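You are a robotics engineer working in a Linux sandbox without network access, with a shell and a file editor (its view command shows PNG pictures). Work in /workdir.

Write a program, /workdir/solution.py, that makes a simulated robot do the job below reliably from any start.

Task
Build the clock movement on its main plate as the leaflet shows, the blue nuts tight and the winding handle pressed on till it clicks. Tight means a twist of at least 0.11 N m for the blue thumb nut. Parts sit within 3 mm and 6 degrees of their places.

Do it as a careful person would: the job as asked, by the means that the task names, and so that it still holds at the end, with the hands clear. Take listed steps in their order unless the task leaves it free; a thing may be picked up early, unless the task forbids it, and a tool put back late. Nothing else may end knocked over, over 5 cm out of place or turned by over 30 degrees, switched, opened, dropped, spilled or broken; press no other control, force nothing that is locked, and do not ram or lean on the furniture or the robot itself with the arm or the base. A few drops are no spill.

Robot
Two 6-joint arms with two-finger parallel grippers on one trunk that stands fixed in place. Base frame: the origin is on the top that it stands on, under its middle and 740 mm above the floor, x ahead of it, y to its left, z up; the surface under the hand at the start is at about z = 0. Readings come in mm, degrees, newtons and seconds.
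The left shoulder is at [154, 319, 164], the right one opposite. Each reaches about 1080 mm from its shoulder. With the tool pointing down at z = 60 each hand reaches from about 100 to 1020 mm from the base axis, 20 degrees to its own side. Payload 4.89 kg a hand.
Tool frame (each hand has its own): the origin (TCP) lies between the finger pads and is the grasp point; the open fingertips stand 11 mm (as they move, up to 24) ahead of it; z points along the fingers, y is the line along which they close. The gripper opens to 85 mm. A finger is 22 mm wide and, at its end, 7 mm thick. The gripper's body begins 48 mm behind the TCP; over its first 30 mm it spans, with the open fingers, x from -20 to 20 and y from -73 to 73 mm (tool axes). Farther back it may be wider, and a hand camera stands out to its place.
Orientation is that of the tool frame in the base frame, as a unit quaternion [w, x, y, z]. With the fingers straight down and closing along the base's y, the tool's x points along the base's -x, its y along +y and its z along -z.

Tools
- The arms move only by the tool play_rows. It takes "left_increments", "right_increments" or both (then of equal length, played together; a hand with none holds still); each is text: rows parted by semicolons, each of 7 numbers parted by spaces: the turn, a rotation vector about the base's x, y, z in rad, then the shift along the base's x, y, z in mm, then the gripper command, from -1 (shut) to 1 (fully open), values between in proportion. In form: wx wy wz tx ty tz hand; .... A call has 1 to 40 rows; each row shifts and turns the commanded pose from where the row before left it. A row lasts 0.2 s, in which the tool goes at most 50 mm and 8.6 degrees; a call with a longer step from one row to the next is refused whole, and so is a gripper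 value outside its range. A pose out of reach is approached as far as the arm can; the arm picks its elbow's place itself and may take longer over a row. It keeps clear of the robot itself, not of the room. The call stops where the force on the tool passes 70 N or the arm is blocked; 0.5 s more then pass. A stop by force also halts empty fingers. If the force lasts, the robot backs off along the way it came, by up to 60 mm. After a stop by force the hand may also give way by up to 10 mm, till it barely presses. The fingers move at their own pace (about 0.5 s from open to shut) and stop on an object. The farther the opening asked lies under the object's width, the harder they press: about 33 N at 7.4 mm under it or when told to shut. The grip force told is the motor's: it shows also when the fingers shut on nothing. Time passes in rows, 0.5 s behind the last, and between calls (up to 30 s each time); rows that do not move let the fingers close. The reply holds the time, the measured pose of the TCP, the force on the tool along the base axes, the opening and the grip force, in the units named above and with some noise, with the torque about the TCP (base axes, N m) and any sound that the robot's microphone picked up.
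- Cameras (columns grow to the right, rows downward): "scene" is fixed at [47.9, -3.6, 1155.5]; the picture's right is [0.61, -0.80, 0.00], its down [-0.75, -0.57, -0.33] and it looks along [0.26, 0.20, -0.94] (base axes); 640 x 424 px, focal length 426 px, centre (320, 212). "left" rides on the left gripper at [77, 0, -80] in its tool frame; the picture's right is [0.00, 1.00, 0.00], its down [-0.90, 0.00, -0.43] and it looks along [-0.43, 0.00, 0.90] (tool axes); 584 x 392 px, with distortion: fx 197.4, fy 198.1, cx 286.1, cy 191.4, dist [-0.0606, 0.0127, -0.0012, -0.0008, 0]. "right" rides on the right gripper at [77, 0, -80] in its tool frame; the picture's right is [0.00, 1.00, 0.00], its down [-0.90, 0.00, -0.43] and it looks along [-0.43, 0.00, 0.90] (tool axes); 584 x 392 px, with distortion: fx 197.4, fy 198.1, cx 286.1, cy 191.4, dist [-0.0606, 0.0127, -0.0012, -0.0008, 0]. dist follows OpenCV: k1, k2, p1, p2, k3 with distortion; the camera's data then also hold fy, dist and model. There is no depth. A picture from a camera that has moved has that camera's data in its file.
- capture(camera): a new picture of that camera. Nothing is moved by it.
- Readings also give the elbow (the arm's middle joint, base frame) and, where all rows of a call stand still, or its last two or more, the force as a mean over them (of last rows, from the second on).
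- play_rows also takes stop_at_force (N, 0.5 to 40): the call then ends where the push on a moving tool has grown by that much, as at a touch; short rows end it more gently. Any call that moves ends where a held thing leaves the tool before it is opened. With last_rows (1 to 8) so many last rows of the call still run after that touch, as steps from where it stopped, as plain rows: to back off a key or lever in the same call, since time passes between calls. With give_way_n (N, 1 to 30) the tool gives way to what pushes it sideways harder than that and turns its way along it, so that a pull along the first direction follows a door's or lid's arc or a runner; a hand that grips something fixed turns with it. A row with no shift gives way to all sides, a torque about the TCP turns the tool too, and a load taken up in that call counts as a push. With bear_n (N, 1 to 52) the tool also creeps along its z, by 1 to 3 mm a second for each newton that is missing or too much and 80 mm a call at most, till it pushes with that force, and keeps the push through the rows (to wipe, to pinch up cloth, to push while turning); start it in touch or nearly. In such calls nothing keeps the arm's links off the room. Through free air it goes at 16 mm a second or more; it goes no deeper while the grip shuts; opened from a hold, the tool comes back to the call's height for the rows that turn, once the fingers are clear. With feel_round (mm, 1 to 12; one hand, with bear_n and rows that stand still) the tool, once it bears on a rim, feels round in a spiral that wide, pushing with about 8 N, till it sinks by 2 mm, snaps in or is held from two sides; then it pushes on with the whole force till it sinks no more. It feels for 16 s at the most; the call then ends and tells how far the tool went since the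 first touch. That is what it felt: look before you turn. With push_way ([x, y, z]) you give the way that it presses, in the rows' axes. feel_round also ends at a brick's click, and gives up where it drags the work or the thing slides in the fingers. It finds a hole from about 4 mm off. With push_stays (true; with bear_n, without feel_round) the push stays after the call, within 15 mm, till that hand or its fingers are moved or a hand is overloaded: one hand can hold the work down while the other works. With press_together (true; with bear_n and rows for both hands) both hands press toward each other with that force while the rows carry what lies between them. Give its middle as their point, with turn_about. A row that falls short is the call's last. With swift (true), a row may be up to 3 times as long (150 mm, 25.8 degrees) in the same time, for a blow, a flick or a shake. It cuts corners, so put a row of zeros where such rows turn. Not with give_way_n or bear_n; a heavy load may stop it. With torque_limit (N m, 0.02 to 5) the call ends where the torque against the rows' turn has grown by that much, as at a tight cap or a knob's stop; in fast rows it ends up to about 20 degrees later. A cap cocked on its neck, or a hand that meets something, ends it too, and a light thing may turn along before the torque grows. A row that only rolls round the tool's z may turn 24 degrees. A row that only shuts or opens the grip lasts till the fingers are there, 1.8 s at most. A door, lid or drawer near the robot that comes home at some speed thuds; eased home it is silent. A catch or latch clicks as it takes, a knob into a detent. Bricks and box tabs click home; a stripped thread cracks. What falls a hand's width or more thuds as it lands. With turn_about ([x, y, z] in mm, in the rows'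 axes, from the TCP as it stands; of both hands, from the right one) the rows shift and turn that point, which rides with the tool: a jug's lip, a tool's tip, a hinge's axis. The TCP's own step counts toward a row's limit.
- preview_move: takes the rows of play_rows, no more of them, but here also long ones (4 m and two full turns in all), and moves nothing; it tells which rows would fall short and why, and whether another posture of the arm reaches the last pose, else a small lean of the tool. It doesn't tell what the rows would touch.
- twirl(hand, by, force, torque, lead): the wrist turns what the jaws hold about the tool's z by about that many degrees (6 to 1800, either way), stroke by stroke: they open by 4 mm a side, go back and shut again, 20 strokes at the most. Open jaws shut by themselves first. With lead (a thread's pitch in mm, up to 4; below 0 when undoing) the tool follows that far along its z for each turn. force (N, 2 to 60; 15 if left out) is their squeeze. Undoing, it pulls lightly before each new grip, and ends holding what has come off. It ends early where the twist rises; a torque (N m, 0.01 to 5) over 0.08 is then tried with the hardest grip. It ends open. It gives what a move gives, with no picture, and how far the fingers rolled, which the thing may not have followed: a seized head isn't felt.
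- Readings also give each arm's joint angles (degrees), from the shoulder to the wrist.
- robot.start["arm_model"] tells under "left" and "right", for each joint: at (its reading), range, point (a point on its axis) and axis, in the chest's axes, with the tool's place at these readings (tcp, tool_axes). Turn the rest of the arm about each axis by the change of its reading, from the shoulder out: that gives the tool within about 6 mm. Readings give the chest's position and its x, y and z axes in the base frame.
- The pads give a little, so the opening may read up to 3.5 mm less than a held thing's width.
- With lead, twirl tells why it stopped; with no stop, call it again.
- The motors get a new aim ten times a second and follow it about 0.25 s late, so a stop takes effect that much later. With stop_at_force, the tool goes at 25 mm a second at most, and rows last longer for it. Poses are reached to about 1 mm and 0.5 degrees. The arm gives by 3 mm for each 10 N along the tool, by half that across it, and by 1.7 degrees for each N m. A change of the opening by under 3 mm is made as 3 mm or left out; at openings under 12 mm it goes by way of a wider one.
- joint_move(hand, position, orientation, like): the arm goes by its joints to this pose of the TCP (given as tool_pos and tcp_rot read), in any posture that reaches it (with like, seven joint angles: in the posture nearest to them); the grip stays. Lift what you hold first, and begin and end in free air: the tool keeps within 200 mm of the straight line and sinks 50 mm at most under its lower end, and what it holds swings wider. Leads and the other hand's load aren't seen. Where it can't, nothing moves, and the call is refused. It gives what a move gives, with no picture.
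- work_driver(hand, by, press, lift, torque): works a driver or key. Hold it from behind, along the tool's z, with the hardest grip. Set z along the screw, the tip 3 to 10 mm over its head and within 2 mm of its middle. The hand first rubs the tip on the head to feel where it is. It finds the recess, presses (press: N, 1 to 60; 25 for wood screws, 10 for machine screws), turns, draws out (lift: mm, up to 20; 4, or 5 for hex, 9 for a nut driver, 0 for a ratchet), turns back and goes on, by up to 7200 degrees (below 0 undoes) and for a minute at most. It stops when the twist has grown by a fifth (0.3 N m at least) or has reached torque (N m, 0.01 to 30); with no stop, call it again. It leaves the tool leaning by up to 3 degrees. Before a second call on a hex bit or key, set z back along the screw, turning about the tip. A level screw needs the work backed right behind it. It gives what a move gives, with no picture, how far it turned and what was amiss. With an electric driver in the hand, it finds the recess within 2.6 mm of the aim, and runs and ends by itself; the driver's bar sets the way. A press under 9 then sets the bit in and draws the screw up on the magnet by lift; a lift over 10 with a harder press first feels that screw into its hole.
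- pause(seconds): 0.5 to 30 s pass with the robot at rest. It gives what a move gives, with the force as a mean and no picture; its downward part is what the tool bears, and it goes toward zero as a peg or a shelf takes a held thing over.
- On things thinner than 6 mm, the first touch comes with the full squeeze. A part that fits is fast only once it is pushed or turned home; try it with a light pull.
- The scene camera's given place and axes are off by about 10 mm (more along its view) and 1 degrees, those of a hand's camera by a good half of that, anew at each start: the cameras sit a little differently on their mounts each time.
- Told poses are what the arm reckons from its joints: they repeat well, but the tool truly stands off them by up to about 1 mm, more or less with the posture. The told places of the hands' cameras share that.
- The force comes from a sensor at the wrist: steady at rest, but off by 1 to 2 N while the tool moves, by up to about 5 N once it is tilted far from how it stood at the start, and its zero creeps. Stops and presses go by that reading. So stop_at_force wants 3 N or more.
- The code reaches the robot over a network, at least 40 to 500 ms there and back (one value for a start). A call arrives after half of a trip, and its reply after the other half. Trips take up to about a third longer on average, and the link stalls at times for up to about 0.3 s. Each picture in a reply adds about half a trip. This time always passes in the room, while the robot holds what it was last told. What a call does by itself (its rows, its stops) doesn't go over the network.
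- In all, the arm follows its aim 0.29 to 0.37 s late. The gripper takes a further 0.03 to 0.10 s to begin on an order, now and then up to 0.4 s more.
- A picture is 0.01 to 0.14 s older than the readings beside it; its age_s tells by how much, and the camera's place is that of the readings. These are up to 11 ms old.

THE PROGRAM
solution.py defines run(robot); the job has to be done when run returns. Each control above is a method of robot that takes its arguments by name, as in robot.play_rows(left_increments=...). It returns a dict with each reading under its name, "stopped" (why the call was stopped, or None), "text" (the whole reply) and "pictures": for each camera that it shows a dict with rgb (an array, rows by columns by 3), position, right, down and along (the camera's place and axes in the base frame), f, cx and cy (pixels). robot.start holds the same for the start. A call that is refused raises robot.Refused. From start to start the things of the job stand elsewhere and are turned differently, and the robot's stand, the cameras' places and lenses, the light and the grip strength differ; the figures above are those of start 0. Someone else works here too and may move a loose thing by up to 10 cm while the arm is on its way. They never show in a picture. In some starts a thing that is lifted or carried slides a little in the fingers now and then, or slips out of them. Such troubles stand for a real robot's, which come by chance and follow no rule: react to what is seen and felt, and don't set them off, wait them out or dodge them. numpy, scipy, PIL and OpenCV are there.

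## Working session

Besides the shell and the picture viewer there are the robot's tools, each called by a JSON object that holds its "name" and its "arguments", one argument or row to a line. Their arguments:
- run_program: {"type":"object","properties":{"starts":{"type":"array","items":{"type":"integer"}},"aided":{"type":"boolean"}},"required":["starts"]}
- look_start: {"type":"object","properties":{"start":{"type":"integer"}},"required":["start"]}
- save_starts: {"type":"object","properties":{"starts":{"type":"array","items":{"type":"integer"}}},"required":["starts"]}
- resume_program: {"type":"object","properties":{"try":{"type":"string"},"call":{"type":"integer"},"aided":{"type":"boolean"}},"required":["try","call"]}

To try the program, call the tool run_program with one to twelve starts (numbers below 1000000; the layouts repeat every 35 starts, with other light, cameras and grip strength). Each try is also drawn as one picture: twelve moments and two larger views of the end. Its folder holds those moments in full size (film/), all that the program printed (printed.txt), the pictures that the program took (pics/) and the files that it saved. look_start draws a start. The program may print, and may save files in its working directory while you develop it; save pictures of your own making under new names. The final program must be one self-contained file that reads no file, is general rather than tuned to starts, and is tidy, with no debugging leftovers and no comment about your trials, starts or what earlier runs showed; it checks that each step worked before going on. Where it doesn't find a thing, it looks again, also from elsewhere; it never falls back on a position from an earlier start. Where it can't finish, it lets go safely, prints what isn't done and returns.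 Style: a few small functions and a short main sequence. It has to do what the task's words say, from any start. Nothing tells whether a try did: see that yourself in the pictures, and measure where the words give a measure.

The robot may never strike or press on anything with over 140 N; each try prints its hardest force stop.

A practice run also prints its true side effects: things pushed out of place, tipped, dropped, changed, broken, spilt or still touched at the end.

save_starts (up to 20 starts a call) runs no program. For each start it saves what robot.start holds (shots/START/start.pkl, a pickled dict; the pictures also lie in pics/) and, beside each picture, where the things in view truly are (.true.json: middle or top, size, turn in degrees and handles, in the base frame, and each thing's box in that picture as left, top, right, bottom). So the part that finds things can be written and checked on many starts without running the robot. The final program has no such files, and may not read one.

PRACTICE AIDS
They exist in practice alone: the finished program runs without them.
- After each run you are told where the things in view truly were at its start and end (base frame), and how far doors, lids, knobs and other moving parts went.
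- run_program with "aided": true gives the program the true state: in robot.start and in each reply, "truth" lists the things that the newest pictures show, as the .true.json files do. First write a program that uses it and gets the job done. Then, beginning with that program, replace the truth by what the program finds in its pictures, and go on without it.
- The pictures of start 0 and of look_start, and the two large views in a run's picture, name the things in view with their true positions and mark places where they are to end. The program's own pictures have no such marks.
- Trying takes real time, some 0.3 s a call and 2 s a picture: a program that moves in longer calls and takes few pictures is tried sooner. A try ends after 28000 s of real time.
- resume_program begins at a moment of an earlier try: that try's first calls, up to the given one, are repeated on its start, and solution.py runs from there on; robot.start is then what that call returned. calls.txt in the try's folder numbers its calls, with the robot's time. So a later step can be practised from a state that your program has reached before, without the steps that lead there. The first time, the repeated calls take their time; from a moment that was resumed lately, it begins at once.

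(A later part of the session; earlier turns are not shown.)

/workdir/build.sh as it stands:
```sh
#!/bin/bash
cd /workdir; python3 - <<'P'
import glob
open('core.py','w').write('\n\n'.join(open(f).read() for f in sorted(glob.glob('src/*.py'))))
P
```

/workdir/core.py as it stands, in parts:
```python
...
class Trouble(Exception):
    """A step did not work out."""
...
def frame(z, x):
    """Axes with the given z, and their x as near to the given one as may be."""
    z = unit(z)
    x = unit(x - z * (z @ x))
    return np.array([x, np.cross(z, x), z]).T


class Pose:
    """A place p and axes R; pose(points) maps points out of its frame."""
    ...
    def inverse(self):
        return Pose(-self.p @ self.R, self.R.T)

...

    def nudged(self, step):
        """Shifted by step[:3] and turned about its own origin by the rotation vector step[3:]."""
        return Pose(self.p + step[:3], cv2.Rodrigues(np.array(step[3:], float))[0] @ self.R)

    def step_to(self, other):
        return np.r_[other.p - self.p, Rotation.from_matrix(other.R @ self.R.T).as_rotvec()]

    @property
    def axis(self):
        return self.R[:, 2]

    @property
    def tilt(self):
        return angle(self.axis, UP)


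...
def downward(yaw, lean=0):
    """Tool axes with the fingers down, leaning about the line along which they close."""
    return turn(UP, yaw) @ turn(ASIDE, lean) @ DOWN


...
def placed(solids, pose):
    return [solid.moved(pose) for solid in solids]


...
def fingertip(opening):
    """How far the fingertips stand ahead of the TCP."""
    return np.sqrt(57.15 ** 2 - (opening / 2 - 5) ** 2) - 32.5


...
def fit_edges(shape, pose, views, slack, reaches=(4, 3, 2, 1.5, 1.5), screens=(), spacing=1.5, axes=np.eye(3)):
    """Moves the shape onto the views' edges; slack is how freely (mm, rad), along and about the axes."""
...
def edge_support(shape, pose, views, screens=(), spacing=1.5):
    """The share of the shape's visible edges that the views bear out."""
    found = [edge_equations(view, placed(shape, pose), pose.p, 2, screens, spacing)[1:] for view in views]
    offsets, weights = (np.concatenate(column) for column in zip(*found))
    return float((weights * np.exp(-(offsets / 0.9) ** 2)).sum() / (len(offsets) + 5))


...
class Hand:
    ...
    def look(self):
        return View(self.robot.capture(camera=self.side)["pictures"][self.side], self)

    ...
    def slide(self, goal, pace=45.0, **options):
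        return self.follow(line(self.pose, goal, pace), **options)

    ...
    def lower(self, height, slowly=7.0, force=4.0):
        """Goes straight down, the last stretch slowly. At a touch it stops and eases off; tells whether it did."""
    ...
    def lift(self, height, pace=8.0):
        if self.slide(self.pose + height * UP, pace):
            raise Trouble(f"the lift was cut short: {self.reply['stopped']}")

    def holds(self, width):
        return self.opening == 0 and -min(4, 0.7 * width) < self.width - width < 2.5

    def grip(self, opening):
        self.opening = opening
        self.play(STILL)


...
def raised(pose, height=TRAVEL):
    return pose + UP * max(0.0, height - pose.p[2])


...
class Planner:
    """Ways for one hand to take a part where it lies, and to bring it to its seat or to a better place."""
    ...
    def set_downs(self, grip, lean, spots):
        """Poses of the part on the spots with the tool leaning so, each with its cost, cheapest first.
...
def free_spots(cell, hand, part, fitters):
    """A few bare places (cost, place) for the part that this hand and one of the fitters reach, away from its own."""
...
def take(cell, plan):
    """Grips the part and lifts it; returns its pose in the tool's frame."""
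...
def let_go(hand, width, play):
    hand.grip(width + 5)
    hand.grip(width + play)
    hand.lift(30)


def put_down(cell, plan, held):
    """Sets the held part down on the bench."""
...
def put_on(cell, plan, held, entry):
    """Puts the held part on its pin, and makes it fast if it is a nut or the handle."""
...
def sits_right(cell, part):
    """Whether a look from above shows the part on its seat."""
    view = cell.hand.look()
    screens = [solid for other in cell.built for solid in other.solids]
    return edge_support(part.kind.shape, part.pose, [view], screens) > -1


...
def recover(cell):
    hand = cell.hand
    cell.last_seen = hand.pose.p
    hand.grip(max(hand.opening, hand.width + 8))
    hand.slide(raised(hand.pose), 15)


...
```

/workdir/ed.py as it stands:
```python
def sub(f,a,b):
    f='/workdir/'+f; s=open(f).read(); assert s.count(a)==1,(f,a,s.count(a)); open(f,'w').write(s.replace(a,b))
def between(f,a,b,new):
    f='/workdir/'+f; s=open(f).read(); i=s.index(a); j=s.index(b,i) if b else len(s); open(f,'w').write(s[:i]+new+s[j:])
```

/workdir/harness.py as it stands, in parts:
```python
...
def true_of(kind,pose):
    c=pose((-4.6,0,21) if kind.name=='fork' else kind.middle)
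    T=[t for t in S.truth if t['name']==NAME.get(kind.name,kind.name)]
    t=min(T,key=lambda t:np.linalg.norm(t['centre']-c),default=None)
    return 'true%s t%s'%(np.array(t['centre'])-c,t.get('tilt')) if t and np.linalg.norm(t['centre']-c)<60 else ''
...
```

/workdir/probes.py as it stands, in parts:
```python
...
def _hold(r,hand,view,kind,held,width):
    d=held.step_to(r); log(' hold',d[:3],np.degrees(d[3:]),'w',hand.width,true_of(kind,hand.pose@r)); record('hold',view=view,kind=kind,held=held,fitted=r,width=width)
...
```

```bash
cd /workdir && cat src/60_plan.py
```

```text
# ---------------------------------------------------------------- choosing a grip

MOST_SLANT, HOVER, RISES = 60, 50.0, (0, 8, 18, 32)


class Hold:
    """A stretch of a part, along the z of place, across which the pads may close.

    Spins are the ways in which they may (any, if none is given); tilts are those at which the part may be put down.
    """

    def __init__(self, name, width, bottom, top, cost=0.0, tilts=(0,), spins=(), place=Pose()):
        self.width, self.bottom, self.top, self.cost = width, bottom, top, cost
        self.tilts, self.spins, self.place = tilts, spins, place
        self.guards = placed(SHAPES[name] + ([drum(41, 31.2, 33.4)] if name == "fork" else []), place.inverse())

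    @functools.cache
    def layouts(self, spin, lean, side):
        """Places of the fingertips, with costs, at which that side of the pads covers the stretch and nothing else."""
        axes, length = downward(spin, lean), self.top - self.bottom
        x, z = np.meshgrid(np.arange(-12, 12.1, 1.5), np.arange(self.bottom - 14, self.top + 14, 0.5))
        tips = np.outer(x, heading(spin)) + np.outer(z, UP)
        x, _, z = ((np.outer(np.linspace(self.bottom, self.top, 40), UP) - tips[:, None]) @ axes).T
        covered = np.clip(np.minimum(11 - np.abs(x), -z) / 2.5, 0, 1) * (z > -35) + 1e-9
        share = np.minimum(covered.mean(0) * length / min(length, 10), 1)
        x, z = (np.average(values, 0, covered) for values in (x, z))
        wanted = (share > 0.25) & (side * x > 6 if side else np.abs(x) < (6.5 if lean else 0.1))
        tips, costs = tips[wanted], (1.5 / share - 1.5 + 0.02 * np.abs(x) - 0.01 * z)[wanted]
        pad = block((-11, 11), (0, 0), (-37, 0)).outline(UP, 2)[0]
        pads = np.unique(np.vstack([pad + sign * (self.width / 2 + 0.7) * ASIDE for sign in (-1, 1)]), axis=0)
        free = distance(self.guards, tips[:, None] + pads @ axes.T).min(1) > 0.65
        return tips[free], costs[free]

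    def up(self, spin, tilt):
        """The direction in the part that points up when it is put down at this tilt."""
        return self.place.R @ turn(heading(spin + 90), -tilt) @ UP


def drum_holds(name, *costs, tilts=(0, 72, -72)):
    return [Hold(name, 2 * solid.half[0], *solid.bounds[2::3], cost, tilts) for solid, cost in zip(SHAPES[name], costs)]


def bar_hold(name, link, cost=0.0):
    a, b = (np.array([*hole, 0]) for hole in HOLES[name][link:link + 2])
    return Hold(name, 10, 0, 4, cost, spins=(0, 180), place=Pose((a + b) / 2, frame(UP, b - a)))


HOLDS = {**{name: drum_holds(name, 0, 2.5, 1.5) for name in ("centre", "third", "fourth", "escape")},
         "barrel": drum_holds("barrel", 0, 2), "fork": drum_holds("fork", 0, 1.5),
         "balance": drum_holds("balance", 2, 0, 1.5), "ratchet": drum_holds("ratchet", 0, 2),
         "pillar": drum_holds("pillar", 0, tilts=(0, 90, -90, 180, -180)), "nut": drum_holds("nut", 0, tilts=(0, 90, -90)),
         "handle": [Hold("handle", 3, 15.7, 22, spins=(0, 180)), Hold("handle", 39, 25.4, 27.4, 1, (0, 98, -98), (-90, 90)),
                    Hold("handle", 10.3, 0, 15.7, 1, (0, 98, -98), (-90, 90))],
         "barrel bridge": [bar_hold("barrel bridge", link, cost) for link, cost in ((1, 0), (0, 2), (2, 2))],
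         "train bridge": [bar_hold("train bridge", 0), bar_hold("train bridge", 5, 0.5)]}

Grip = collections.namedtuple("Grip", "tool width opening doubt", defaults=[3.5])
Plan = collections.namedtuple("Plan", "cost hand part grip goal is_seat")


def cheapest(options, work_out):
    """Yields (cost, result) in order, for options (first cost, ...); work_out gives the rest only where needed."""
    queue = [(option[0], i, False, option[1:]) for i, option in enumerate(options)]
    heapq.heapify(queue)
    while queue:
        cost, i, is_done, item = heapq.heappop(queue)
        if is_done:
            yield cost, item
        else:
            extra, item = work_out(*item)
            if extra < np.inf:
                heapq.heappush(queue, (cost + extra, i, True, item))


def finger_corners(width, opening):
    """Corners of the fingers' ends, open and shut, from the point between the fingertips."""
    return np.array([(x, sign * y, z) for x in (-11, 0, 11) for sign in (-1, 1)
                     for y, z in ((width / 2, 0), (opening / 2 + 7, 0), (opening / 2 + 14, -5))])


def squeezes(points):
    """For points in the tool's axes: places of the fingertips at which the pads catch them, with widths and costs."""
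    x, y, z = points.T
    middles, tips = (grid.reshape(-1, 1) for grid in np.meshgrid(np.arange(x.min() - 6, x.max() + 7, 3),
                                                                 np.arange(z.min() + 2, z.max() + 5, 1.0)))
    margin = np.minimum(11 - np.abs(x - middles), tips - z)
    low, high = (sign * np.where(margin > -1, sign * y, np.inf).min(1, keepdims=True) for sign in (1, -1))
    patches = [(margin > 1.5) & (np.abs(y - end) < 0.8) for end in (low, high)]
    good = patches[0].any(1) & patches[1].any(1)
    a, b = (patch[good] @ points / patch[good].sum(1, keepdims=True) for patch in patches)
    depth = np.min([(patch * margin)[good].max(1) for patch in patches], axis=0)
    widths = (high - low)[good, 0]
    skew = np.linalg.norm((a - b)[:, ::2], axis=1) / (widths + 1)
    costs = (skew / 0.25) ** 2 + 6 / depth + np.linalg.norm((a + b) / 2 - points.mean(0), axis=1) / 10
    places = np.c_[middles[good], (low[good] + high[good]) / 2, tips[good]]
    return [item for item, slant in zip(zip(costs, places, widths), skew) if slant < 0.5 and 6 < item[2] < 70]


class Planner:
    """Ways for one hand to take a part where it lies, and to bring it to its seat or to a better place."""

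    def __init__(self, cell, hand, part):
        self.cell, self.hand, self.part = cell, hand, part
        self.obstacles, self.own, self.known = cell.obstacles(but=part), part.solids, {}

    def cost_at(self, tool, opening):
        """A cost for bringing the hand straight down to this pose; inf where it cannot get there."""
        key = (opening, *np.round(tool.p, 1), *np.round(tool.R[:, :2].ravel(), 2))
            least = self.cell.clearance(self.hand, tool, opening, self.obstacles, RISES)
            _, radius, _, _, lean, roll = self.hand.linkage.posture(tool)
            failed = sum(hand is self.hand and np.linalg.norm(pose.step_to(tool) / np.repeat((15, 0.5), 3)) < 1
                         for hand, pose in self.cell.failures)
            strain = (roll / 180) ** 2 + ((lean - 90) / 55) ** 2 + ((radius - 540) / 380) ** 4
            self.known[key] = 4 / least + strain + 3 * failed if least > 0.6 else np.inf

    def ways(self, leans):
        """Options (cost, hold, spin, lean, opening) whose fingers point down well enough and close about level."""
        for hold in HOLDS[self.part.kind.name]:
            axes = self.part.pose.R @ hold.place.R
            level = np.degrees(np.arctan2(axes[2, 1], axes[2, 0])) if self.part.pose.tilt > 1 else 0
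            for spin, lean in itertools.product(hold.spins or level + np.arange(0, 360, 15), leans):
                _, slope, down = (axes @ downward(spin, lean))[2]
                slant = np.degrees(np.arccos(np.clip(-down, -1, 1)))
                if slant < MOST_SLANT and abs(slope) < 0.45:
                    for play, extra in ((10, 0), (5.5, 1.2)):
                        yield hold.cost + (slant / 45) ** 2 + 3 * abs(slope) + extra, hold, spin, lean, hold.width + play

    @functools.cache
    def grip(self, hold, spin, lean, opening, side=0, tilt=0):
        """The cost of the best grip of this sort from which the part can be put down at that tilt, and the grip."""
        tips, costs = hold.layouts(spin if hold.spins else 0, lean, side)
        tips, axes = tips if hold.spins else tips @ turn(UP, spin).T, downward(spin, lean)
        ends, up = hold.place(tips[:, None] + finger_corners(hold.width, opening) @ axes.T), hold.up(spin, tilt)
        lowest = (self.part.kind.skin @ up).min() + 0.6 - 5 * self.part.kind.is_flat
        free = ((ends @ up).min(1, initial=99) > lowest) & self.have_room(self.part.pose(ends), 0.7)
        if not free.any():
            return np.inf, None
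        best = np.where(free, costs, np.inf).argmin()
        grip = Grip(hold.place @ Pose(tips[best] - fingertip(hold.width) * axes[:, 2], axes), hold.width, opening)
        return costs[best] + self.cost_of(grip), grip

    def have_room(self, ends, least):
        """Which of these sets of finger corners clear the bench, and everything on it."""
        free = self.cell.floor.gap(ends).min(1, initial=99) > least
        for solid in nearby(self.obstacles, ends[free].reshape(-1, 3), 1) if free.any() else ():
            free &= solid.distance(ends).min(1) > 1
        return free

    def cost_of(self, grip):
        tool = self.part.pose @ grip.tool
        fingers, rest = (tool(points) for points in hand_skin(round(grip.opening)))
        is_free = gap(np.vstack([rest] + [fingers + rise * UP for rise in range(0, 40, 5)]), self.own, 1) > 0.3
        return self.cost_at(tool, grip.opening) if is_free else np.inf

    def seatings(self, seat):
        """Plans that take the upright part straight to its seat, cheapest first."""
        def work_out(hold, spin, lean, opening, yaw):
            cost, grip = self.grip(hold, spin, lean, opening)
            goal = seat @ Pose(R=turn(UP, yaw))
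            return (cost + self.cost_at(goal @ grip.tool, grip.width + 6) if cost < np.inf else cost), (grip, goal)

        kind = self.part.kind
        yaws = range(0, 360, 15) if kind.is_round else (0, 180) if kind.name == "handle" else (0,)
        ways = [way for way in self.ways([0]) if way[1].cost < 0.9 and self.part.is_upright]
        for cost, (grip, goal) in cheapest([(*way, yaw) for way in ways for yaw in yaws], work_out):
            yield Plan(cost, self.hand, self.part, grip, goal, True)

    def holdings(self):
        """Grips by the part's holds, with the lean at which to put it down, upright if that can be done."""
        def work_out(hold, spin, lean, opening, side, tilt):
            cost, grip = self.grip(hold, spin, lean, opening, side, tilt)
            return cost, (grip, lean + tilt)

        options = [(cost + ((lean + tilt) / 45) ** 2 + 0.6 * abs(side) + 9 * (abs(hold.up(spin, tilt)[2]) < 0.99),
                    hold, spin, lean, opening, side, tilt)
                   for cost, hold, spin, lean, opening in self.ways(range(-170, 181, 10))
                   for tilt in hold.tilts if abs(lean + tilt) < MOST_SLANT for side in (0, -1, 1)]
        return cheapest(options, work_out)

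    def pinchings(self):
        """Grips by whatever of the part lies between the pads, which may shift it; it is put down as it lay."""
        part, options = self.part, []
        points = part.pose(part.kind.skin[::1 + len(part.kind.skin) // 1500])
        for yaw, lean in itertools.product(range(0, 360, 15), (0, -20, 20, -40, 40)):
            axes = downward(yaw, lean)
            found = sorted(squeezes(points @ axes), key=lambda item: item[0])
            ends = np.reshape([tip + finger_corners(width, width + 7) for _, tip, width in found], (-1, 18, 3)) @ axes.T
            for cost, tip, width in itertools.islice(itertools.compress(found, self.have_room(ends, 0.2)), 0, 30, 6):
                tool = part.pose.inverse() @ Pose(axes @ (tip - fingertip(width) * UP), axes)
                options.append((11 + cost + 2 * (lean / 45) ** 2, Grip(tool, width, width + 7, 0.6 * width), lean))
        return cheapest(options, lambda grip, lean: (self.cost_of(grip), (grip, lean)))

    def relays(self, spots):
        """Plans that put the part down on one of the spots, about cheapest first."""
        for grips in (self.holdings, self.pinchings):
            for cost, (grip, lean) in itertools.islice(grips(), 20):
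                for extra, goal in itertools.islice(self.set_downs(grip, lean, spots), 2):
                    yield Plan(cost + extra, self.hand, self.part, grip, goal, False)

    def set_downs(self, grip, lean, spots):
        """Poses of the part on the spots with the tool leaning so, each with its cost, cheapest first.

        A part is only laid down so that a leaning hand can stand it up from there.
        """
        def work_out(spot, yaw):
            axes = downward(yaw, lean) @ grip.tool.R.T
            bottom = (self.part.kind.skin @ axes[2]).min()
            goal = Pose(spot - (axes @ self.part.kind.middle) * (1, 1, 0) - bottom * UP, axes)
            cost = self.cost_at(goal @ grip.tool, grip.width + 12)
            if cost < np.inf and abs(goal.axis[2]) < 0.99:
                way = np.degrees(np.arctan2(goal.axis[1], goal.axis[0]))
                cost += self.cost_at(Pose(spot + 25 * UP + 22 * heading(way), downward(way, 54)), 45)
            return cost, goal

        return cheapest([(cost, spot, yaw) for cost, spot in spots for yaw in range(0, 360, 30)], work_out)


def free_spots(cell, hand, part, fitters):
    """A few bare places (cost, place) for the part that this hand and one of the fitters reach, away from its own."""
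    floor, kind = cell.floor, part.kind
    bare = floor.room > (55 if kind.is_flat else 31 if kind.name == "barrel" else 20)
    places, room = floor.grid[bare][::3], floor.room[bare][::3]
    places[:, 2] = BOARD_TOP * (floor.inside(places) > 0)
    things = [solid for other in cell.parts for solid in other.solids] + cell.main_plate[:1] + cell.body
    clear = distance(things + cell.furniture, places + 20 * UP)
    reaches = {arm: np.linalg.norm((places - arm.linkage.foot)[:, :2], axis=1) for arm in cell.hands}
    strains = {arm: ((reach - 550) / 270) ** 4 for arm, reach in reaches.items()}
    costs = (30 / room + (70 / np.maximum(clear, 1)) ** 2 + np.linalg.norm(places - part.middle, axis=1) / 400
             + strains[hand] + np.min([strains[arm] for arm in fitters], axis=0))
    spots = []
    for i in np.argsort(costs):
        if len(spots) < 8 and clear[i] > kind.radius + 15 and all(np.linalg.norm(places[i] - p) > 45 for _, p in spots):
            spots.append((costs[i], places[i]))
    return spots


def plans(cell, hand, part, seat):
    """Ways for the hand to bring the part to the seat, or else nearer to that; only the latter if seat is None."""
    planner = Planner(cell, hand, part)
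    if seat:
        yield from itertools.islice(planner.seatings(seat), 12)
    over = Pose((seat @ HOLDS[part.kind.name][0].place if seat else cell.plate).p + 40 * UP)
    fitters = [arm for arm in cell.hands
               if sum(cell.arm_fits(arm, over @ Pose(R=downward(yaw))) for yaw in range(0, 360, 30)) > 5]
    yield from planner.relays(free_spots(cell, hand, part, fitters or cell.hands))


def best_plan(cell, part, seat):
    """The better of the two hands' first plans, or None."""
    firsts = [plan for hand in cell.hands for plan in itertools.islice(plans(cell, hand, part, seat), 1)]
    return min(firsts, key=lambda plan: plan.cost + 4 * (not plan.is_seat) + (plan.hand is not cell.hand), default=None)
```

```bash
cd /workdir && cat src/70_build.py src/90_main.py harness.py probes.py ed.py pl.py
```

```text
# ---------------------------------------------------------------- handling the parts

NUT_TORQUE, NUT_LEAD = 0.16, 1.5


def reachable_plan(cell, part, seat):
    """The working hand's first plan whose two ends the robot agrees to, or None."""
    refused = []
    for plan in itertools.islice(plans(cell, cell.hand, part, seat), 60):
        for tool in (part.pose @ plan.grip.tool, plan.goal @ plan.grip.tool):
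            if any(np.abs(tool.step_to(other)).max() < 0.01 for other in refused):
                break
            if not cell.route(tool):
                refused.append(tool)
                cell.failures.append((cell.hand, tool))
                break
        else:
            return plan
        if len(refused) > 12:
            break
    return None


def go_over(cell, tool, height):
    if not cell.go(tool + height * UP, [tool]):
        raise Trouble("no way was found")


def take(cell, plan):
    """Grips the part and lifts it; returns its pose in the tool's frame."""
    hand, part, grip = cell.hand, plan.part, plan.grip
    hand.opening = grip.opening
    go_over(cell, part.pose @ grip.tool, HOVER)
    view = hand.look()
    part.fit(part.views + [view], part.screens, (2, 1.5))
    if edge_support(part.kind.shape, part.pose, [view], part.screens) < 0.45 * part.support:
        raise Trouble(f"the {part.kind.name} is no longer where it was")
    goal = part.pose @ grip.tool
    hand.settle(goal + 18 * UP)
    hand.lower(goal.p[2])
    x, _, z, _, lean, _ = Pose().step_to(goal.inverse() @ hand.pose)
    if hand.pose.p[2] - goal.p[2] > 3:
        cell.failures.append((hand, goal))
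        raise Trouble(f"the fingers met something beside the {part.kind.name}")
    hand.grip(0)
    if not hand.holds(grip.width):
        cell.failures.append((hand, goal))
        raise Trouble(f"the grip on the {part.kind.name} missed")
    hand.lift(24)
    return (grip.tool @ Pose().nudged(np.array([x, 0, z, 0, lean, 0]))).inverse()


def check_hold(hand, view, kind, held, width):
    """Where the view shows the part in the tool's frame."""
    if not hand.holds(width):
        raise Trouble(f"the {kind.name} slipped out")
    pads = Pose((0, 0, fingertip(width) - 5))
    shape, tool = placed(kind.shape, pads.inverse() @ held), hand.pose @ pads
    slack = (1, 0.5, 0.03, 1e-4, 1e-4, 1e-4 if kind.is_round else 0.01)
    pose = fit_edges(shape, tool, [view], slack, (3, 2, 1.5), axes=tool.R)
    return hand.pose.inverse() @ pose @ pads.inverse() @ held


def let_go(hand, width, play):
    hand.grip(width + 5)
    hand.grip(width + play)
    hand.lift(30)


def put_down(cell, plan, held):
    """Sets the held part down on the bench."""
    hand, part = cell.hand, plan.part
    go_over(cell, plan.goal @ held.inverse(), 20)
    held = check_hold(hand, hand.look(), part.kind, held, plan.grip.width)
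    goal = plan.goal @ held.inverse()
    hand.settle(goal + 10 * UP)
    hand.lower(goal.p[2] - 3, slowly=13, force=3.5)
    part.pose = hand.pose @ held
    let_go(hand, plan.grip.width, 12)


def slide_on(hand, seated, entry):
    """Lowers the held part over its pin; the heights are the tool's, at the seat and where the pin is met."""
    for _ in range(2):
        if hand.lower(max(entry - 5, seated), slowly=9) and hand.pose.p[2] > entry - 3.5:
            free = hand.push
            hand.play(STILL + STILL[:1], bear_n=8, feel_round=5)
            hand.ease_off(free)
        if hand.pose.p[2] < entry - 3.5:
            hand.lower(seated - 2, force=6)
            return
    raise Trouble("the part would not go on its pin")


def tighten(hand):
    for _ in range(6):
        hand.reply = hand.robot.twirl(hand=hand.side, by=900, force=15, torque=NUT_TORQUE, lead=NUT_LEAD)
        hand.opening = hand.width
        if "torque asked" in (hand.reply["stopped"] or ""):
            return
    raise Trouble("the nut did not come tight")


def press_home(hand):
    free = hand.push
    for _ in range(30):
        hand.play([np.r_[0, 0, -1.5, 0, 0, 0], *STILL])
        if hand.reply.get("heard") or hand.push - free > 48:
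            break
    clicked = hand.reply.get("heard")
    hand.ease_off(free)
    if not clicked:
        raise Trouble("the handle did not click")


def put_on(cell, plan, held, entry):
    """Puts the held part on its pin, and makes it fast if it is a nut or the handle."""
    hand, kind, width = cell.hand, plan.part.kind, plan.grip.width
    rise = entry - plan.goal.p[2]
    go_over(cell, plan.goal @ held.inverse(), rise + 12)
    view = hand.look()
    held = check_hold(hand, view, kind, held, width)
    screens = placed(kind.shape, hand.pose @ held) + [solid for part in cell.built for solid in part.solids]
    plate = fit_edges(PLATE, cell.plate, [view], (2, 2, 1, 1e-5, 1e-5, 0.003), (3, 2, 1.5, 1.5), screens, 2)
    goal = plate @ cell.plate.inverse() @ plan.goal @ held.inverse()
    hand.settle(goal + (rise + 4) * UP)
    if kind.name == "nut":
        hand.lower(goal.p[2], slowly=15)
        tighten(hand)
    else:
        slide_on(hand, goal.p[2], goal.p[2] + rise)
        if kind.name == "handle":
            press_home(hand)
    let_go(hand, width, 6)


def sits_right(cell, part):
    """Whether a look from above shows the part on its seat."""
    view = cell.hand.look()
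    screens = [solid for other in cell.built for solid in other.solids]
    return edge_support(part.kind.shape, part.pose, [view], screens) > -1


def move(cell, plan, entry):
    """Carries the plan out; tells whether the part is on its seat now."""
    hand, part = cell.hand, plan.part
    held = take(cell, plan)
    if not plan.is_seat:
        put_down(cell, plan, held)
        return False
    try:
        put_on(cell, plan, held, entry)
    except Trouble:
        if hand.holds(plan.grip.width):
            hand.lift(50)
            put_down(cell, plan._replace(goal=part.pose), held)
        raise
    part.pose = plan.goal
    if not sits_right(cell, part):
        raise Trouble(f"the {part.kind.name} is not on its seat")
    cell.parts.remove(part)
    cell.built.append(part)
    return True


def approach(cell, parts, seat):
    """Picks a part and a hand, looks closely, and returns a plan; without one, returns the part as it was seen."""
    parts = sorted(parts, key=lambda part: (not part.is_upright, np.linalg.norm(part.middle - cell.hand.pose.p)))
    plan = next(filter(None, (best_plan(cell, part, seat) for part in parts)), None)
    part = plan.part if plan else parts[0]
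    cell.use(plan.hand if plan else cell.by_ease(part.middle)[0])
    cell.last_seen = part.middle
    seen = [other for other in inspect(cell, part.middle)
            if other.kind is part.kind and np.linalg.norm(other.middle - part.middle) < 25]
    if not seen:
        raise Trouble(f"the {part.kind.name} is not where it was thought to be")
    part = min(seen, key=lambda other: np.linalg.norm(other.middle - part.middle))
    return reachable_plan(cell, part, seat), part


def fit_part(cell, name, seat, entry):
    """Brings a part of this kind to its seat, standing it up or clearing round it first where that is needed."""
    for _ in range(12):
        parts = locate(cell, KINDS[name])
        if not parts:
            raise Trouble(f"no {name} was found")
        try:
            plan, part = approach(cell, parts, cell.plate @ seat)
            neighbours = [other for other in cell.parts
                          if other is not part and distance(other.solids, part.middle) < 60]
            if not plan and neighbours:
                plan, part = approach(cell, neighbours, None)
            if plan and move(cell, plan, entry):
                return
        except Trouble as trouble:
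            print(f"Trying again: {trouble}.")
            recover(cell)
    raise Trouble(f"the {name} could not be fitted")


def recover(cell):
    hand = cell.hand
    cell.last_seen = hand.pose.p
    hand.grip(max(hand.opening, hand.width + 8))
    hand.slide(raised(hand.pose), 15)
def run(robot):
    cell = Cell(robot)
    try:
        survey(cell)
        for step in STEPS:
            fit_part(cell, *step)
    except Trouble as trouble:
        print(f"Stopped: {trouble}. Not fitted: {', '.join(name for name, *_ in STEPS[len(cell.built):])}.")
    cell.park()
"""development harness round core.py: logs, checkpoints, records"""
import sys,time,pickle,types,json,os,traceback,io
import core
from core import *
np.set_printoptions(precision=1,suppress=True,linewidth=200)
S=types.SimpleNamespace(calls=0,t=0.,truth=[],log=None,t0=time.time(),rec=[],cell=None,depth=0)
NAME={'barrel':'mainspring barrel','centre':'centre wheel','third':'third wheel','fourth':'fourth wheel','escape':'escape wheel','fork':'pallet fork','balance':'balance wheel','ratchet':'ratchet wheel','pillar':'brass pillar','nut':'blue thumb nut','handle':'winding handle'}
def log(*a):
    S.log.write('[%d %.0f %.0f] '%(S.calls,S.t,time.time()-S.t0)+' '.join(str(x) for x in a)+'\n'); S.log.flush()
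class Rec:
    def __init__(s,robot): s.r=robot; s.start=robot.start; s.Refused=robot.Refused
    def __getattr__(s,n):
        f=getattr(s.r,n)
        def g(**k):
            r=f(**k); S.calls+=1; S.t=r.get('time',S.t)
            if n=='capture': S.truth=r.get('truth',[])
            if n!='preview_move' and (r.get('stopped') or r.get('heard')):
                h=S.cell.hand.side; log('   *',n,str(r.get('stopped'))[:70],r.get('heard') or '',np.array(r[h+'_tool_pos'])+S.cell.hand.offset,'F',np.array(r[h+'_ft_force']),'w',r[h+'_grip_width'])
            if n=='twirl': log('   twirl',r['text'][-330:].replace('\n',' | '))
            return r
        return g
class P(pickle.Pickler):
    keep=False
    def persistent_id(s,o):
        if isinstance(o,Rec): return 'robot'
        if isinstance(o,Kind): return 'kind:'+o.name
        if isinstance(o,View) and not s.keep: return 'view'
        if isinstance(o,np.ndarray) and o.ndim==3 and o.dtype==np.uint8 and not s.keep: return 'view'
class U(pickle.Unpickler):
    robot=None
    def persistent_load(s,k): return s.robot if k=='robot' else None if k=='view' else KINDS[k[5:]]
def slim(v):
    w=View.__new__(View); w.__dict__={k:x for k,x in v.__dict__.items() if k not in('slopes','chances','evidence','finger_mask')}
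    w.hand=types.SimpleNamespace(mount=v.hand.mount,offset=v.hand.offset,pose=v.hand.pose,width=v.hand.width,side=v.hand.side); return w
def record(tag,**k):
    p=P(S.recf); p.keep=True; p.dump(dict(tag=tag,call=S.calls,truth=S.truth,**{a:slim(b) if isinstance(b,View) else [slim(v) for v in b] if a=='views' else b for a,b in k.items()})); S.recf.flush()
def records(f):
    f=open(f,'rb')
    while True:
        try: yield U(f).load()
        except EOFError: return
def true_of(kind,pose):
    c=pose((-4.6,0,21) if kind.name=='fork' else kind.middle)
    T=[t for t in S.truth if t['name']==NAME.get(kind.name,kind.name)]
    t=min(T,key=lambda t:np.linalg.norm(t['centre']-c),default=None)
    return 'true%s t%s'%(np.array(t['centre'])-c,t.get('tilt')) if t and np.linalg.norm(t['centre']-c)<60 else ''
def sp(p): return '%s %s t%.0f su%.2f'%(p.kind.name,p.middle,p.pose.tilt,p.support)
def wrap(name,before=None,after=None,owner=core):
    if not hasattr(owner,name): return
    f=getattr(owner,name)
    def g(*a,**k):
        if before: before(*a,**k)
        r=f(*a,**k)
        if after: after(r,*a,**k)
        return r
    setattr(owner,name,g)
def checkpoint(cell,*a):
    n=len(cell.built); P(open(f'ck{n}.pkl','wb')).dump(cell); log('=== step',n,a[0])
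def install():
    exec(open('/workdir/probes.py').read(),globals())
def main(robot):
    S.log=open('log.txt','w'); S.recf=open('rec.pkl','wb'); r=Rec(robot); cfg=json.load(open('/workdir/dev.json')); install()
    init=Cell.__init__
    def cell_init(self,robot):
        if cfg.get('ckpt'):
            u=U(open('/workdir/'+cfg['ckpt'],'rb')); u.robot=r; self.__dict__=u.load().__dict__
            for h in self.hands: h.reply=robot.start
            core.survey=lambda cell:None; core.STEPS_ALL=core.STEPS
        else: init(self,robot)
        S.cell=self
    Cell.__init__=cell_init
    fit=core.fit_part; todo=iter(range(99))
    def fit_part(cell,*step):
        k=next(todo)
        if k<len(cell.built): return
        if k>=cfg.get('stop',99): raise Trouble('dev stop')
        checkpoint(cell,*step); fit(cell,*step)
    core.fit_part=fit_part
    core.print=lambda *a:(log('PRINT',*a),print(*a))
    try:
        if cfg.get('script'):
            Cell(r); exec(open('/workdir/'+cfg['script']).read(),globals(),dict(cell=S.cell,robot=r))
        else: core.run(r)
    except Exception:
        log(traceback.format_exc()); print(traceback.format_exc()[-600:])
    print('built',len(S.cell.built),'calls',S.calls,'sim %.0f real %.0f'%(S.t,time.time()-S.t0))
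wrap('survey',after=lambda r,cell:log('survey',cell.plate.p,'off',cell.hands[1].offset,'missing',[k.name for k in missing(cell)],[sp(p) for p in cell.parts if not p.is_upright]))
wrap('take_stock',after=lambda r,cell,views,grid,doubted=():(log(' stock',len(views),[sp(p)+' '+true_of(p.kind,p.pose) for p in r][:4],'miss',[k.name for k in missing(cell)]),
     len(views)<6 and record('stock',views=views,found=[(p.kind,p.pose) for p in r],doubted=[(p.kind,p.pose) for p in doubted])))
def _plan(r,cell,part,seat):
    if not r: return log(' no plan')
    a,b=part.pose@r.grip.tool,r.goal@r.grip.tool
    log(' plan',r.hand.side,'seat' if r.is_seat else 'relay t%.0f %s'%(r.goal.tilt,r.goal.p),'c%.1f w%.1f/%.1f s%.0f/%.0f'%(r.cost,r.grip.width,r.grip.opening,180-a.tilt,180-b.tilt),'tip',r.grip.tool((0,0,fingertip(r.grip.width))))
wrap('reachable_plan',after=_plan)
wrap('take',after=lambda r,cell,plan:log(' took',sp(plan.part),true_of(plan.part.kind,plan.part.pose),'w',cell.hand.width))
def _hold(r,hand,view,kind,held,width):
    d=held.step_to(r); log(' hold',d[:3],np.degrees(d[3:]),'w',hand.width,true_of(kind,hand.pose@r)); record('hold',view=view,kind=kind,held=held,fitted=r,width=width)
wrap('check_hold',after=_hold)
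wrap('slide_on',before=lambda hand,seated,entry:log(' slide from',hand.pose.p),after=lambda r,hand,seated,entry:log(' slid to %.1f over seat'%(hand.pose.p[2]-seated),hand.pose.p))
wrap('put_down',after=lambda r,cell,plan,held:log(' put down',sp(plan.part)))
wrap('tighten',before=lambda hand:log(' nut from',hand.pose.p),after=lambda r,hand:log(' nut to',hand.pose.p))
_look=Hand.look
def _look2(self):
    S.view=_look(self); return S.view
Hand.look=_look2
wrap('sits_right',after=lambda r,cell,part:(log(' sits',r,'%.2f'%edge_support(part.kind.shape,part.pose,[S.view],[s for o in cell.built for s in o.solids]),true_of(part.kind,part.pose)),record('sits',view=S.view,kind=part.kind,pose=part.pose,built=[(p.kind,p.pose) for p in cell.built],plate=cell.plate)))
def sub(f,a,b):
    f='/workdir/'+f; s=open(f).read(); assert s.count(a)==1,(f,a,s.count(a)); open(f,'w').write(s.replace(a,b))
def between(f,a,b,new):
    f='/workdir/'+f; s=open(f).read(); i=s.index(a); j=s.index(b,i) if b else len(s); open(f,'w').write(s[:i]+new+s[j:])
"""offline planner test"""
from sv import *
from fake import Fake
import fake,time,sys
def mk(n):
    plate,floor,P=pickle.load(open(f'v/cell{n}.pkl','rb')); cell=Cell(Fake(fake.start(n))); cell.set_plate(plate); cell.floor=floor; cell.furniture[-1]=easel(floor.leaflet,215)
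    cell.parts=[Part(KINDS[k],p) for k,p in P]; cell.use(cell.hands[0]); return cell
def one(n):
    cell=mk(n); out=[]; t=time.time(); worst=(0,'')
    for name,seat,entry in STEPS:
        seat=cell.plate@seat
        for k in range(5):
            parts=sorted([p for p in cell.parts if p.kind.name==name],key=lambda p:(not p.is_upright,np.linalg.norm(p.middle-cell.hand.pose.p)))
            if not parts: break
            plan=next(filter(None,(best_plan(cell,p,seat) for p in parts)),None)
            if not plan: out.append(f'NOPLAN {name} t{parts[0].pose.tilt:.0f} {parts[0].middle.round()}'); cell.parts.remove(parts[0]); break
            cell.use(plan.hand); part=plan.part; plan=reachable_plan(cell,part,seat)
            if not plan: out.append(f'UNREACH {name}'); continue
            tool=part.pose@plan.grip.tool
            cell.go(tool); cell.go(plan.goal@plan.grip.tool)
            if not plan.is_seat: out.append('%s%s t%d>%d w%d s%d/%d c%.0f'%(name[:4]+'@%d,%d'%tuple(part.middle[:2]),plan.hand.side[0].upper(),part.pose.tilt,plan.goal.tilt,plan.grip.width,180-tool.tilt,180-(plan.goal@plan.grip.tool).tilt,plan.cost))
            part.pose=plan.goal if plan.goal.tilt<170 else plan.goal@Pose((0,0,44),DOWN)
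            if plan.is_seat:
                worst=max(worst,(round(float(plan.cost),1),name)); cell.parts.remove(part); cell.built.append(part); break
    return f'{n} {time.time()-t:.0f}s {worst} '+' | '.join(out)
if __name__=='__main__':
    for r in pool(one,[int(a) for a in sys.argv[1:]] or range(35)): print(r,flush=True)
```

```bash
cd /workdir && ls runs/ | tail -5; ls runs/021* ; for d in runs/021*/; do ls $d | head -30; done | head -50; grep -h "took\|hold\|sits" runs/021*/log.txt runs/021/*/log.txt 2>/dev/null | head -70
```

```text
021_start14
021_start23
021_start3
022_start14
023_start14
runs/021_start14:
calls.txt
ck0.pkl
ck1.pkl
ck10.pkl
ck11.pkl
ck12.pkl
ck13.pkl
ck14.pkl
ck15.pkl
ck16.pkl
ck17.pkl
ck18.pkl
ck2.pkl
ck3.pkl
ck4.pkl
ck5.pkl
ck6.pkl
ck7.pkl
ck8.pkl
ck9.pkl
film
film.png
log.txt
pics
printed.txt
rec.pkl
solution.py

runs/021_start23:
calls.txt
ck0.pkl
ck1.pkl
ck10.pkl
ck11.pkl
ck12.pkl
ck13.pkl
ck14.pkl
ck15.pkl
ck16.pkl
ck17.pkl
ck18.pkl
ck2.pkl
ck3.pkl
ck4.pkl
ck5.pkl
ck6.pkl
ck7.pkl
ck8.pkl
ck9.pkl
film
film.png
log.txt
pics
printed.txt
rec.pkl
solution.py

runs/021_start3:
calls.txt
ck0.pkl
ck1.pkl
ck10.pkl
ck11.pkl
ck12.pkl
ck13.pkl
ck14.pkl
ck15.pkl
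ck16.pkl
ck17.pkl
ck18.pkl
ck2.pkl
ck3.pkl
ck4.pkl
ck5.pkl
ck6.pkl
ck7.pkl
ck8.pkl
ck9.pkl
film
film.png
log.txt
pics
printed.txt
rec.pkl
solution.py
calls.txt
ck0.pkl
ck1.pkl
ck10.pkl
ck11.pkl
ck12.pkl
ck13.pkl
ck14.pkl
ck15.pkl
ck16.pkl
ck17.pkl
ck18.pkl
ck2.pkl
ck3.pkl
ck4.pkl
ck5.pkl
ck6.pkl
ck7.pkl
ck8.pkl
ck9.pkl
film
film.png
log.txt
pics
printed.txt
rec.pkl
solution.py
calls.txt
ck0.pkl
ck1.pkl
ck10.pkl
ck11.pkl
ck12.pkl
ck13.pkl
ck14.pkl
ck15.pkl
ck16.pkl
ck17.pkl
ck18.pkl
ck2.pkl
ck3.pkl
ck4.pkl
ck5.pkl
ck6.pkl
ck7.pkl
ck8.pkl
ck9.pkl
film
film.png
log.txt
[122 260 259]  took barrel [ 58.5 103.9  21.1] t0 su0.72 true[ 0.5  0.1 -0.1] t0 w 12.5
[125 264 265]  hold [-0.3 -0.4 -0. ] [ 0.  0. -0.] w 12.5 true[ 0.  -1.   0.2] t0
[136 284 289]  sits True 0.60 true[ 0.6 -0.4 -0.4] t0
[158 327 326]  took centre [100.5 263.   20.9] t0 su0.65 true[ 0.5 -0.   0.1] t0 w 12.5
[161 331 331]  hold [ 0.2 -0.1 -0. ] [ 0.  0. -0.] w 12.5 true[-0.  -0.1  0.1] t1
[172 351 355]  sits True 0.56 true[ 0.8 -0.2  0. ] t0
[198 400 395]  took third [439.5 407.1  21. ] t0 su0.68 true[ 0.5 -0.1  0. ] t0 w 11.5
[201 405 403]  hold [ 0.1  0.2 -0. ] [-0.  0.  0.] w 11.5 true[ 0.8  0.  -0.2] t0
[213 431 437]  sits True 0.60 true[ 0.8 -0.5  0. ] t0
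[231 463 466]  took fourth [287.3 180.4  27.6] t0 su0.67 true[ 0.7 -0.4 -0.6] t0 w 12.5
[234 468 473]  hold [ 0.8 -0.3  0. ] [ 0.  0. -0.] w 12.5 true[ 0.4 -0.4 -0.8] t1
[241 482 489]  sits True 0.51 true[ 0.5 -0.5 -0. ] t0
[275 520 523]  took escape [260.6 316.1  29. ] t0 su0.53 true[ 0.4 -0.1  0. ] t0 w 12.5
[278 526 531]  hold [-0.1 -0.3 -0. ] [0. 0. 0.] w 12.5 true[ 0.1 -0.2 -0.5] t1
[285 540 547]  sits True 0.52 true[ 0.2 -0.1 -0. ] t0
[307 581 584]  took fork [463.1 286.9  29.1] t0 su0.66 true[ 1.1 -0.1 -0.1] t0 w 12.5
[310 586 590]  hold [-0.1 -0.3 -0. ] [-0.  0.  0.] w 12.5 true[ 0.4 -0.9 -0. ] t1
[321 606 612]  sits True 0.50 true[-0.2 -0.2 -0.1] t0
[343 644 645]  took balance [330.5 246.2  29. ] t0 su0.61 true[ 0.5 -0.2 -0. ] t0 w 39.2
[346 648 651]  hold [-0.2  0.6 -0. ] [-0. -0.  0.] w 39.2 true[ 1.  -0.5 -0.7] t1
[358 673 684]  sits True 0.51 true[-0.1  0.2 -0.1] t0
[378 711 719]  took pillar [354.8 -57.5  22.2] t0 su0.67 true[ 0.2 -0.5 -0.2] t0 w 11.5
[381 714 726]  hold [ 0. -0.  0.] [ 0. -0. -0.] w 11.5 true[ 0.  -0.   0.2] t0
[392 735 755]  sits True 0.59 true[ 0.6 -0.3  0.1] t0
[414 774 790]  took pillar [396.2  82.4  30.3] t0 su0.63 true[ 0.8 -0.4 -0.3] t0 w 12.5
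[417 777 795]  hold [0.1 0.1 0. ] [-0. -0.  0.] w 12.5 true[-0.1 -0.4  0.2] t0
[428 798 819]  sits True 0.64 true[ 0.6 -0.4  0.1] t0
[447 832 851]  took pillar [461.5 195.3  22.1] t0 su0.72 true[ 0.5 -0.3 -0.1] t0 w 11.5
[450 835 858]  hold [-0.   0.1  0. ] [-0. -0.  0.] w 11.5 true[ 0.3 -0.7  0. ] t0
[458 851 880]  sits True 0.64 true[ 0.6 -0.3 -0. ] t0
[480 891 917]  took pillar [524.6 376.   22.7] t0 su0.66 true[ 0.4  0.  -0.7] t0 w 12.5
[483 895 924]  hold [-0.   0.2  0. ] [-0. -0.  0.] w 12.5 true[ 0.2 -0.6 -0.8] t0
[493 915 947]  sits True 0.59 true[ 0.6 -0.4 -0.1] t0
[515 954 987]  took barrel bridge [ 444.7 -163.7   21.2] t0 su0.69 true[ 0.3 -0.3 -1.2] t0 w 10.0
[518 958 995]  hold [-0.2 -0.1  0. ] [-0.  0.  0.] w 10.0 true[ 0.2 -0.6 -0.2] t0
[529 976 1026]  sits True 0.55 true[ 1.1 -1.   0.1] t1
[547 1009 1058]  took train bridge [ 278.2 -178.3   20.8] t0 su0.70 true[ 0.8 -0.7 -0.8] t0 w 10.0
[550 1012 1066]  hold [-0.4  0.1  0. ] [-0.   0.   0.2] w 10.0 true[-0.1 -0.9 -0.4] t0
[561 1031 1096]  sits True 0.67 true[ 0.6 -0.9 -0.1] t1
[580 1066 1128]  took nut [353.4 181.   13.3] t0 su0.82 true[ 0.6  0.  -0.3] t0 w 18.0
[583 1070 1135]  hold [0.1 0.1 0. ] [-0. -0. -0.] w 18.0 true[ 1.  -0.6 -0.3] t0
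[596 1239 1340]  sits True 0.59 true[ 0.6 -0.4  0.6] t0
[614 1273 1370]  took nut [414.2 -22.4  15.1] t0 su0.84  w 17.2
[617 1277 1376]  hold [-0.5  0.2 -0. ] [0. 0. 0.] w 17.2 
[626 1428 1580]  sits True 0.60 
[644 1462 1610]  took nut [523.5 293.4   7. ] t0 su0.81 true[ 0.5 -0.4 -0. ] t0 w 18.0
[647 1466 1617]  hold [0.5 0.1 0. ] [ 0.  0. -0.] w 18.0 true[ 1.  -0.7 -0.7] t1
[659 1634 1810]  sits True 0.66 
[681 1678 1845]  took nut [103.4 -54.6   7.2] t0 su0.78 true[ 0.6 -0.4 -0.2] t0 w 18.0
[684 1682 1851]  hold [-0.2  0.  -0. ] [-0. -0. -0.] w 18.0 true[-0.  -0.2 -0.1] t0
[697 1849 2056]  sits True 0.71 true[ 0.6 -0.4  0.4] t0
[718 1888 2088]  took ratchet [398.4 231.2  14.3] t0 su0.70 true[ 0.6 -0.2 -0.3] t0 w 13.2
[721 1891 2093]  hold [0.4 0.1 0. ] [0. 0. 0.] w 13.2 true[ 0.5 -0.2 -0.9] t0
[729 1906 2111]  sits True 0.60 true[ 0.6 -0.4  0.6] t0
[751 1946 2145]  took handle [186.   68.8   6. ] t102 su0.62  w 38.0
[754 1954 2155]  hold [-1.1  0.2 -0. ] [ 0.   0.  -0.2] w 38.0 
[781 2005 2200]  took handle [ 128.1 -149.7    6.4] t102 su0.57  w 38.0
[784 2011 2208]  hold [-0.5  0.1 -0. ] [ 0.  -0.  -0.2] w 38.0 
[881 2202 2362]  took handle [ 374.4 -197.3   25.8] t0 su0.62 true[0.6 0.3 0.2] t0 w 2.8
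[884 2207 2367]  hold [-0.5 -0.2 -0. ] [-0.  -0.  -0.1] w 2.8 
[899 2230 2392]  sits True 0.73 
[120 266 254]  took barrel [114.7 -28.2  21.3] t0 su0.69 true[ 0.3 -0.8 -0.3] t0 w 11.6
[123 270 260]  hold [ 0.   0.1 -0. ] [ 0.  0. -0.] w 11.6 true[-0.1 -0.3 -0.6] t0
[134 292 287]  sits True 0.59 true[ 0.2 -0.5 -0.5] t0
[156 335 322]  took centre [272.   99.1  21.3] t29 su0.61 true[ 0.  -0.1 -0.3] t29 w 11.9
[159 339 329]  hold [ 0.3  0.5 -0. ] [-0. -0.  0.] w 11.9 true[-0.2  0.   0.1] t0
[190 401 381]  took centre [118.8 103.5  21.3] t0 su0.72 true[ 0.2 -0.5 -0.3] t0 w 12.5
[193 404 387]  hold [-0.1 -0.  -0. ] [0. 0. 0.] w 12.5 true[-0.6 -0.   0.1] t1
[201 422 405]  sits True 0.60 true[ 0.4 -0.3  0. ] t0
[220 463 439]  took third [ 94.9 227.1  21.3] t0 su0.70 true[ 0.1 -0.1 -0.3] t0 w 11.9
```

```bash
cd /workdir && cat > e1.py <<'E'
from ed import *
between('src/40_arm.py','    def holds(self, width):','    def grip(self, opening):','''    @property
    def holds(self):
        return self.opening == 0 and self.width > 1.2

''')
sub('src/60_plan.py','''        """Grips by the part's holds, with the lean at which to put it down, upright if that can be done."""
        def work_out(hold, spin, lean, opening, side, tilt):
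            cost, grip = self.grip(hold, spin, lean, opening, side, tilt)
            return cost, (grip, lean + tilt)
''','''        """Grips by the part's holds, with the lean at which to put it down, upright if that can be done."""
        def work_out(hold, spin, lean, opening, side, tilt):
            cost, grip = self.grip(hold, spin, lean, opening, side, tilt)
            return cost, (grip, lean + tilt)
''')
between('src/70_build.py','    hand.grip(0)\n    if not hand.holds(grip.width):','def let_go','''    hand.grip(0)
    if not hand.holds or abs(hand.width - grip.width) > grip.doubt:
        cell.failures.append((hand, goal))
        hand.grip(grip.opening)
        raise Trouble(f"the grip on the {part.kind.name} missed")
    cell.parts.remove(part)
    return (grip.tool @ Pose().nudged(np.array([x, 0, z, 0, lean, 0]))).inverse()


def check_hold(hand, view, kind, held):
    """Where the view shows the part in the tool's frame."""
    if not hand.holds:
        raise Trouble(f"the {kind.name} slipped out")
    pads = Pose((0, 0, fingertip(hand.width) - 5))
    shape, tool = placed(kind.shape, pads.inverse() @ held), hand.pose @ pads
    slack = (1, 0.5, 0.03, 1e-4, 1e-4, 1e-4 if kind.is_round else 0.01)
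    pose = fit_edges(shape, tool, [view], slack, (3, 2, 1.5), axes=tool.R)
    return hand.pose.inverse() @ pose @ pads.inverse() @ held


''')
sub('src/70_build.py','''    held = check_hold(hand, hand.look(), part.kind, held, plan.grip.width)''','''    held = check_hold(hand, hand.look(), part.kind, held)''')
sub('src/70_build.py','''    held = check_hold(hand, view, kind, held, width)''','''    held = check_hold(hand, view, kind, held)''')
sub('src/70_build.py','''    part.pose = hand.pose @ held
    let_go(hand, plan.grip.width, 12)
''','''    part.pose = hand.pose @ held
    cell.parts.append(part)
    let_go(hand, hand.width, 12)


def set_aside(cell, plan, held):
    """Puts the held part down on any free spot, or else where it came from."""
    hand, part = cell.hand, plan.part
    hand.slide(raised(hand.pose), 8)
    lean = np.degrees(np.arctan2(*(plan.goal.R @ held.R.T)[2, ::2] * (-1, -1)))
    grip = plan.grip._replace(tool=held.inverse())
    places = Planner(cell, hand, part).set_downs(grip, lean, free_spots(cell, hand, part, cell.hands))
    for goal in [goal for _, goal in itertools.islice(places, 3)] + [part.pose]:
        try:
            return put_down(cell, plan._replace(goal=goal), held) if hand.holds else None
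        except Trouble:
            hand.slide(raised(hand.pose), 8)
''')
between('src/70_build.py','    held = take(cell, plan)\n','def approach','''    held = take(cell, plan)
    try:
        hand.lift(24)
        if not plan.is_seat:
            put_down(cell, plan, held)
            return False
        put_on(cell, plan, held, entry)
    except Trouble:
        cell.last_seen = hand.pose.p
        if hand.holds:
            set_aside(cell, plan, held)
        raise
    part.pose = plan.goal
    if not sits_right(cell, part):
        raise Trouble(f"the {part.kind.name} is not on its seat")
    cell.built.append(part)
    return True


''')
between('src/70_build.py','def recover(cell):',None,'''def recover(cell):
    """Frees the hand and raises it. What it still holds is lowered onto whatever is under it."""
    hand = cell.hand
    if hand.holds:
        hand.lower(0)
    hand.grip(max(hand.opening, hand.width + 8))
    hand.slide(raised(hand.pose), 15)
''')
sub('probes.py','def _hold(r,hand,view,kind,held,width):','def _hold(r,hand,view,kind,held):')
sub('probes.py',"fitted=r,width=width)","fitted=r,width=hand.width)")
sub('probes.py',"'w',hand.width,true_of(kind,hand.pose@r))","'w',hand.width,'su %.2f'%edge_support(kind.shape,hand.pose@r,[view]),true_of(kind,hand.pose@r))")
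sub('harness.py',"    print('built',","    import resource\n    print('rss',resource.getrusage(0).ru_maxrss//1000,'cpu %.0f'%time.process_time(),'built',")
E
python3 e1.py && ./build.sh && python3 -c "
from core import *
for l in (0,20,-40):
  R=downward(33,l); print(l,np.degrees(np.arctan2(*R[2,::2]*(-1,-1))))
"; grep -n "is_plain\|holds(" core.py | head -20; free -m
```

```text
0 -0.0
20 -20.0
-40 40.0
352:    def holds(self, pixels, border=3):
435:    shown = view.holds(pixels)
539:    return np.where(view.holds(pixels), materials.astype(int), -1)
630:        if (len(chosen) < count and view.pose.local(point)[2] > 30 and view.holds(view.project(point), 12)
692:    def is_plain(self):
796:                found.append(part if part.is_plain() else part.polished())
805:    shown = view.holds(pixels) & (sample(view.finger_mask, pixels) == 0)
1036:    def holds(self):
1316:def drum_holds(name, *costs, tilts=(0, 72, -72)):
1325:HOLDS = {**{name: drum_holds(name, 0, 2.5, 1.5) for name in ("centre", "third", "fourth", "escape")},
1326:         "barrel": drum_holds("barrel", 0, 2), "fork": drum_holds("fork", 0, 1.5),
1327:         "balance": drum_holds("balance", 2, 0, 1.5), "ratchet": drum_holds("ratchet", 0, 2),
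1328:         "pillar": drum_holds("pillar", 0, tilts=(0, 90, -90, 180, -180)), "nut": drum_holds("nut", 0, tilts=(0, 90, -90)),
               total        used        free      shared  buff/cache   available
Mem:            3984         374        3555          13         284        3610
Swap:              0           0           0
```

```bash
cd /workdir && sed -i 's/\[2, ::2\] \* (-1, -1)/[2, ::2] * (1, -1)/' src/70_build.py && ./build.sh
```

```text
(no output)
```

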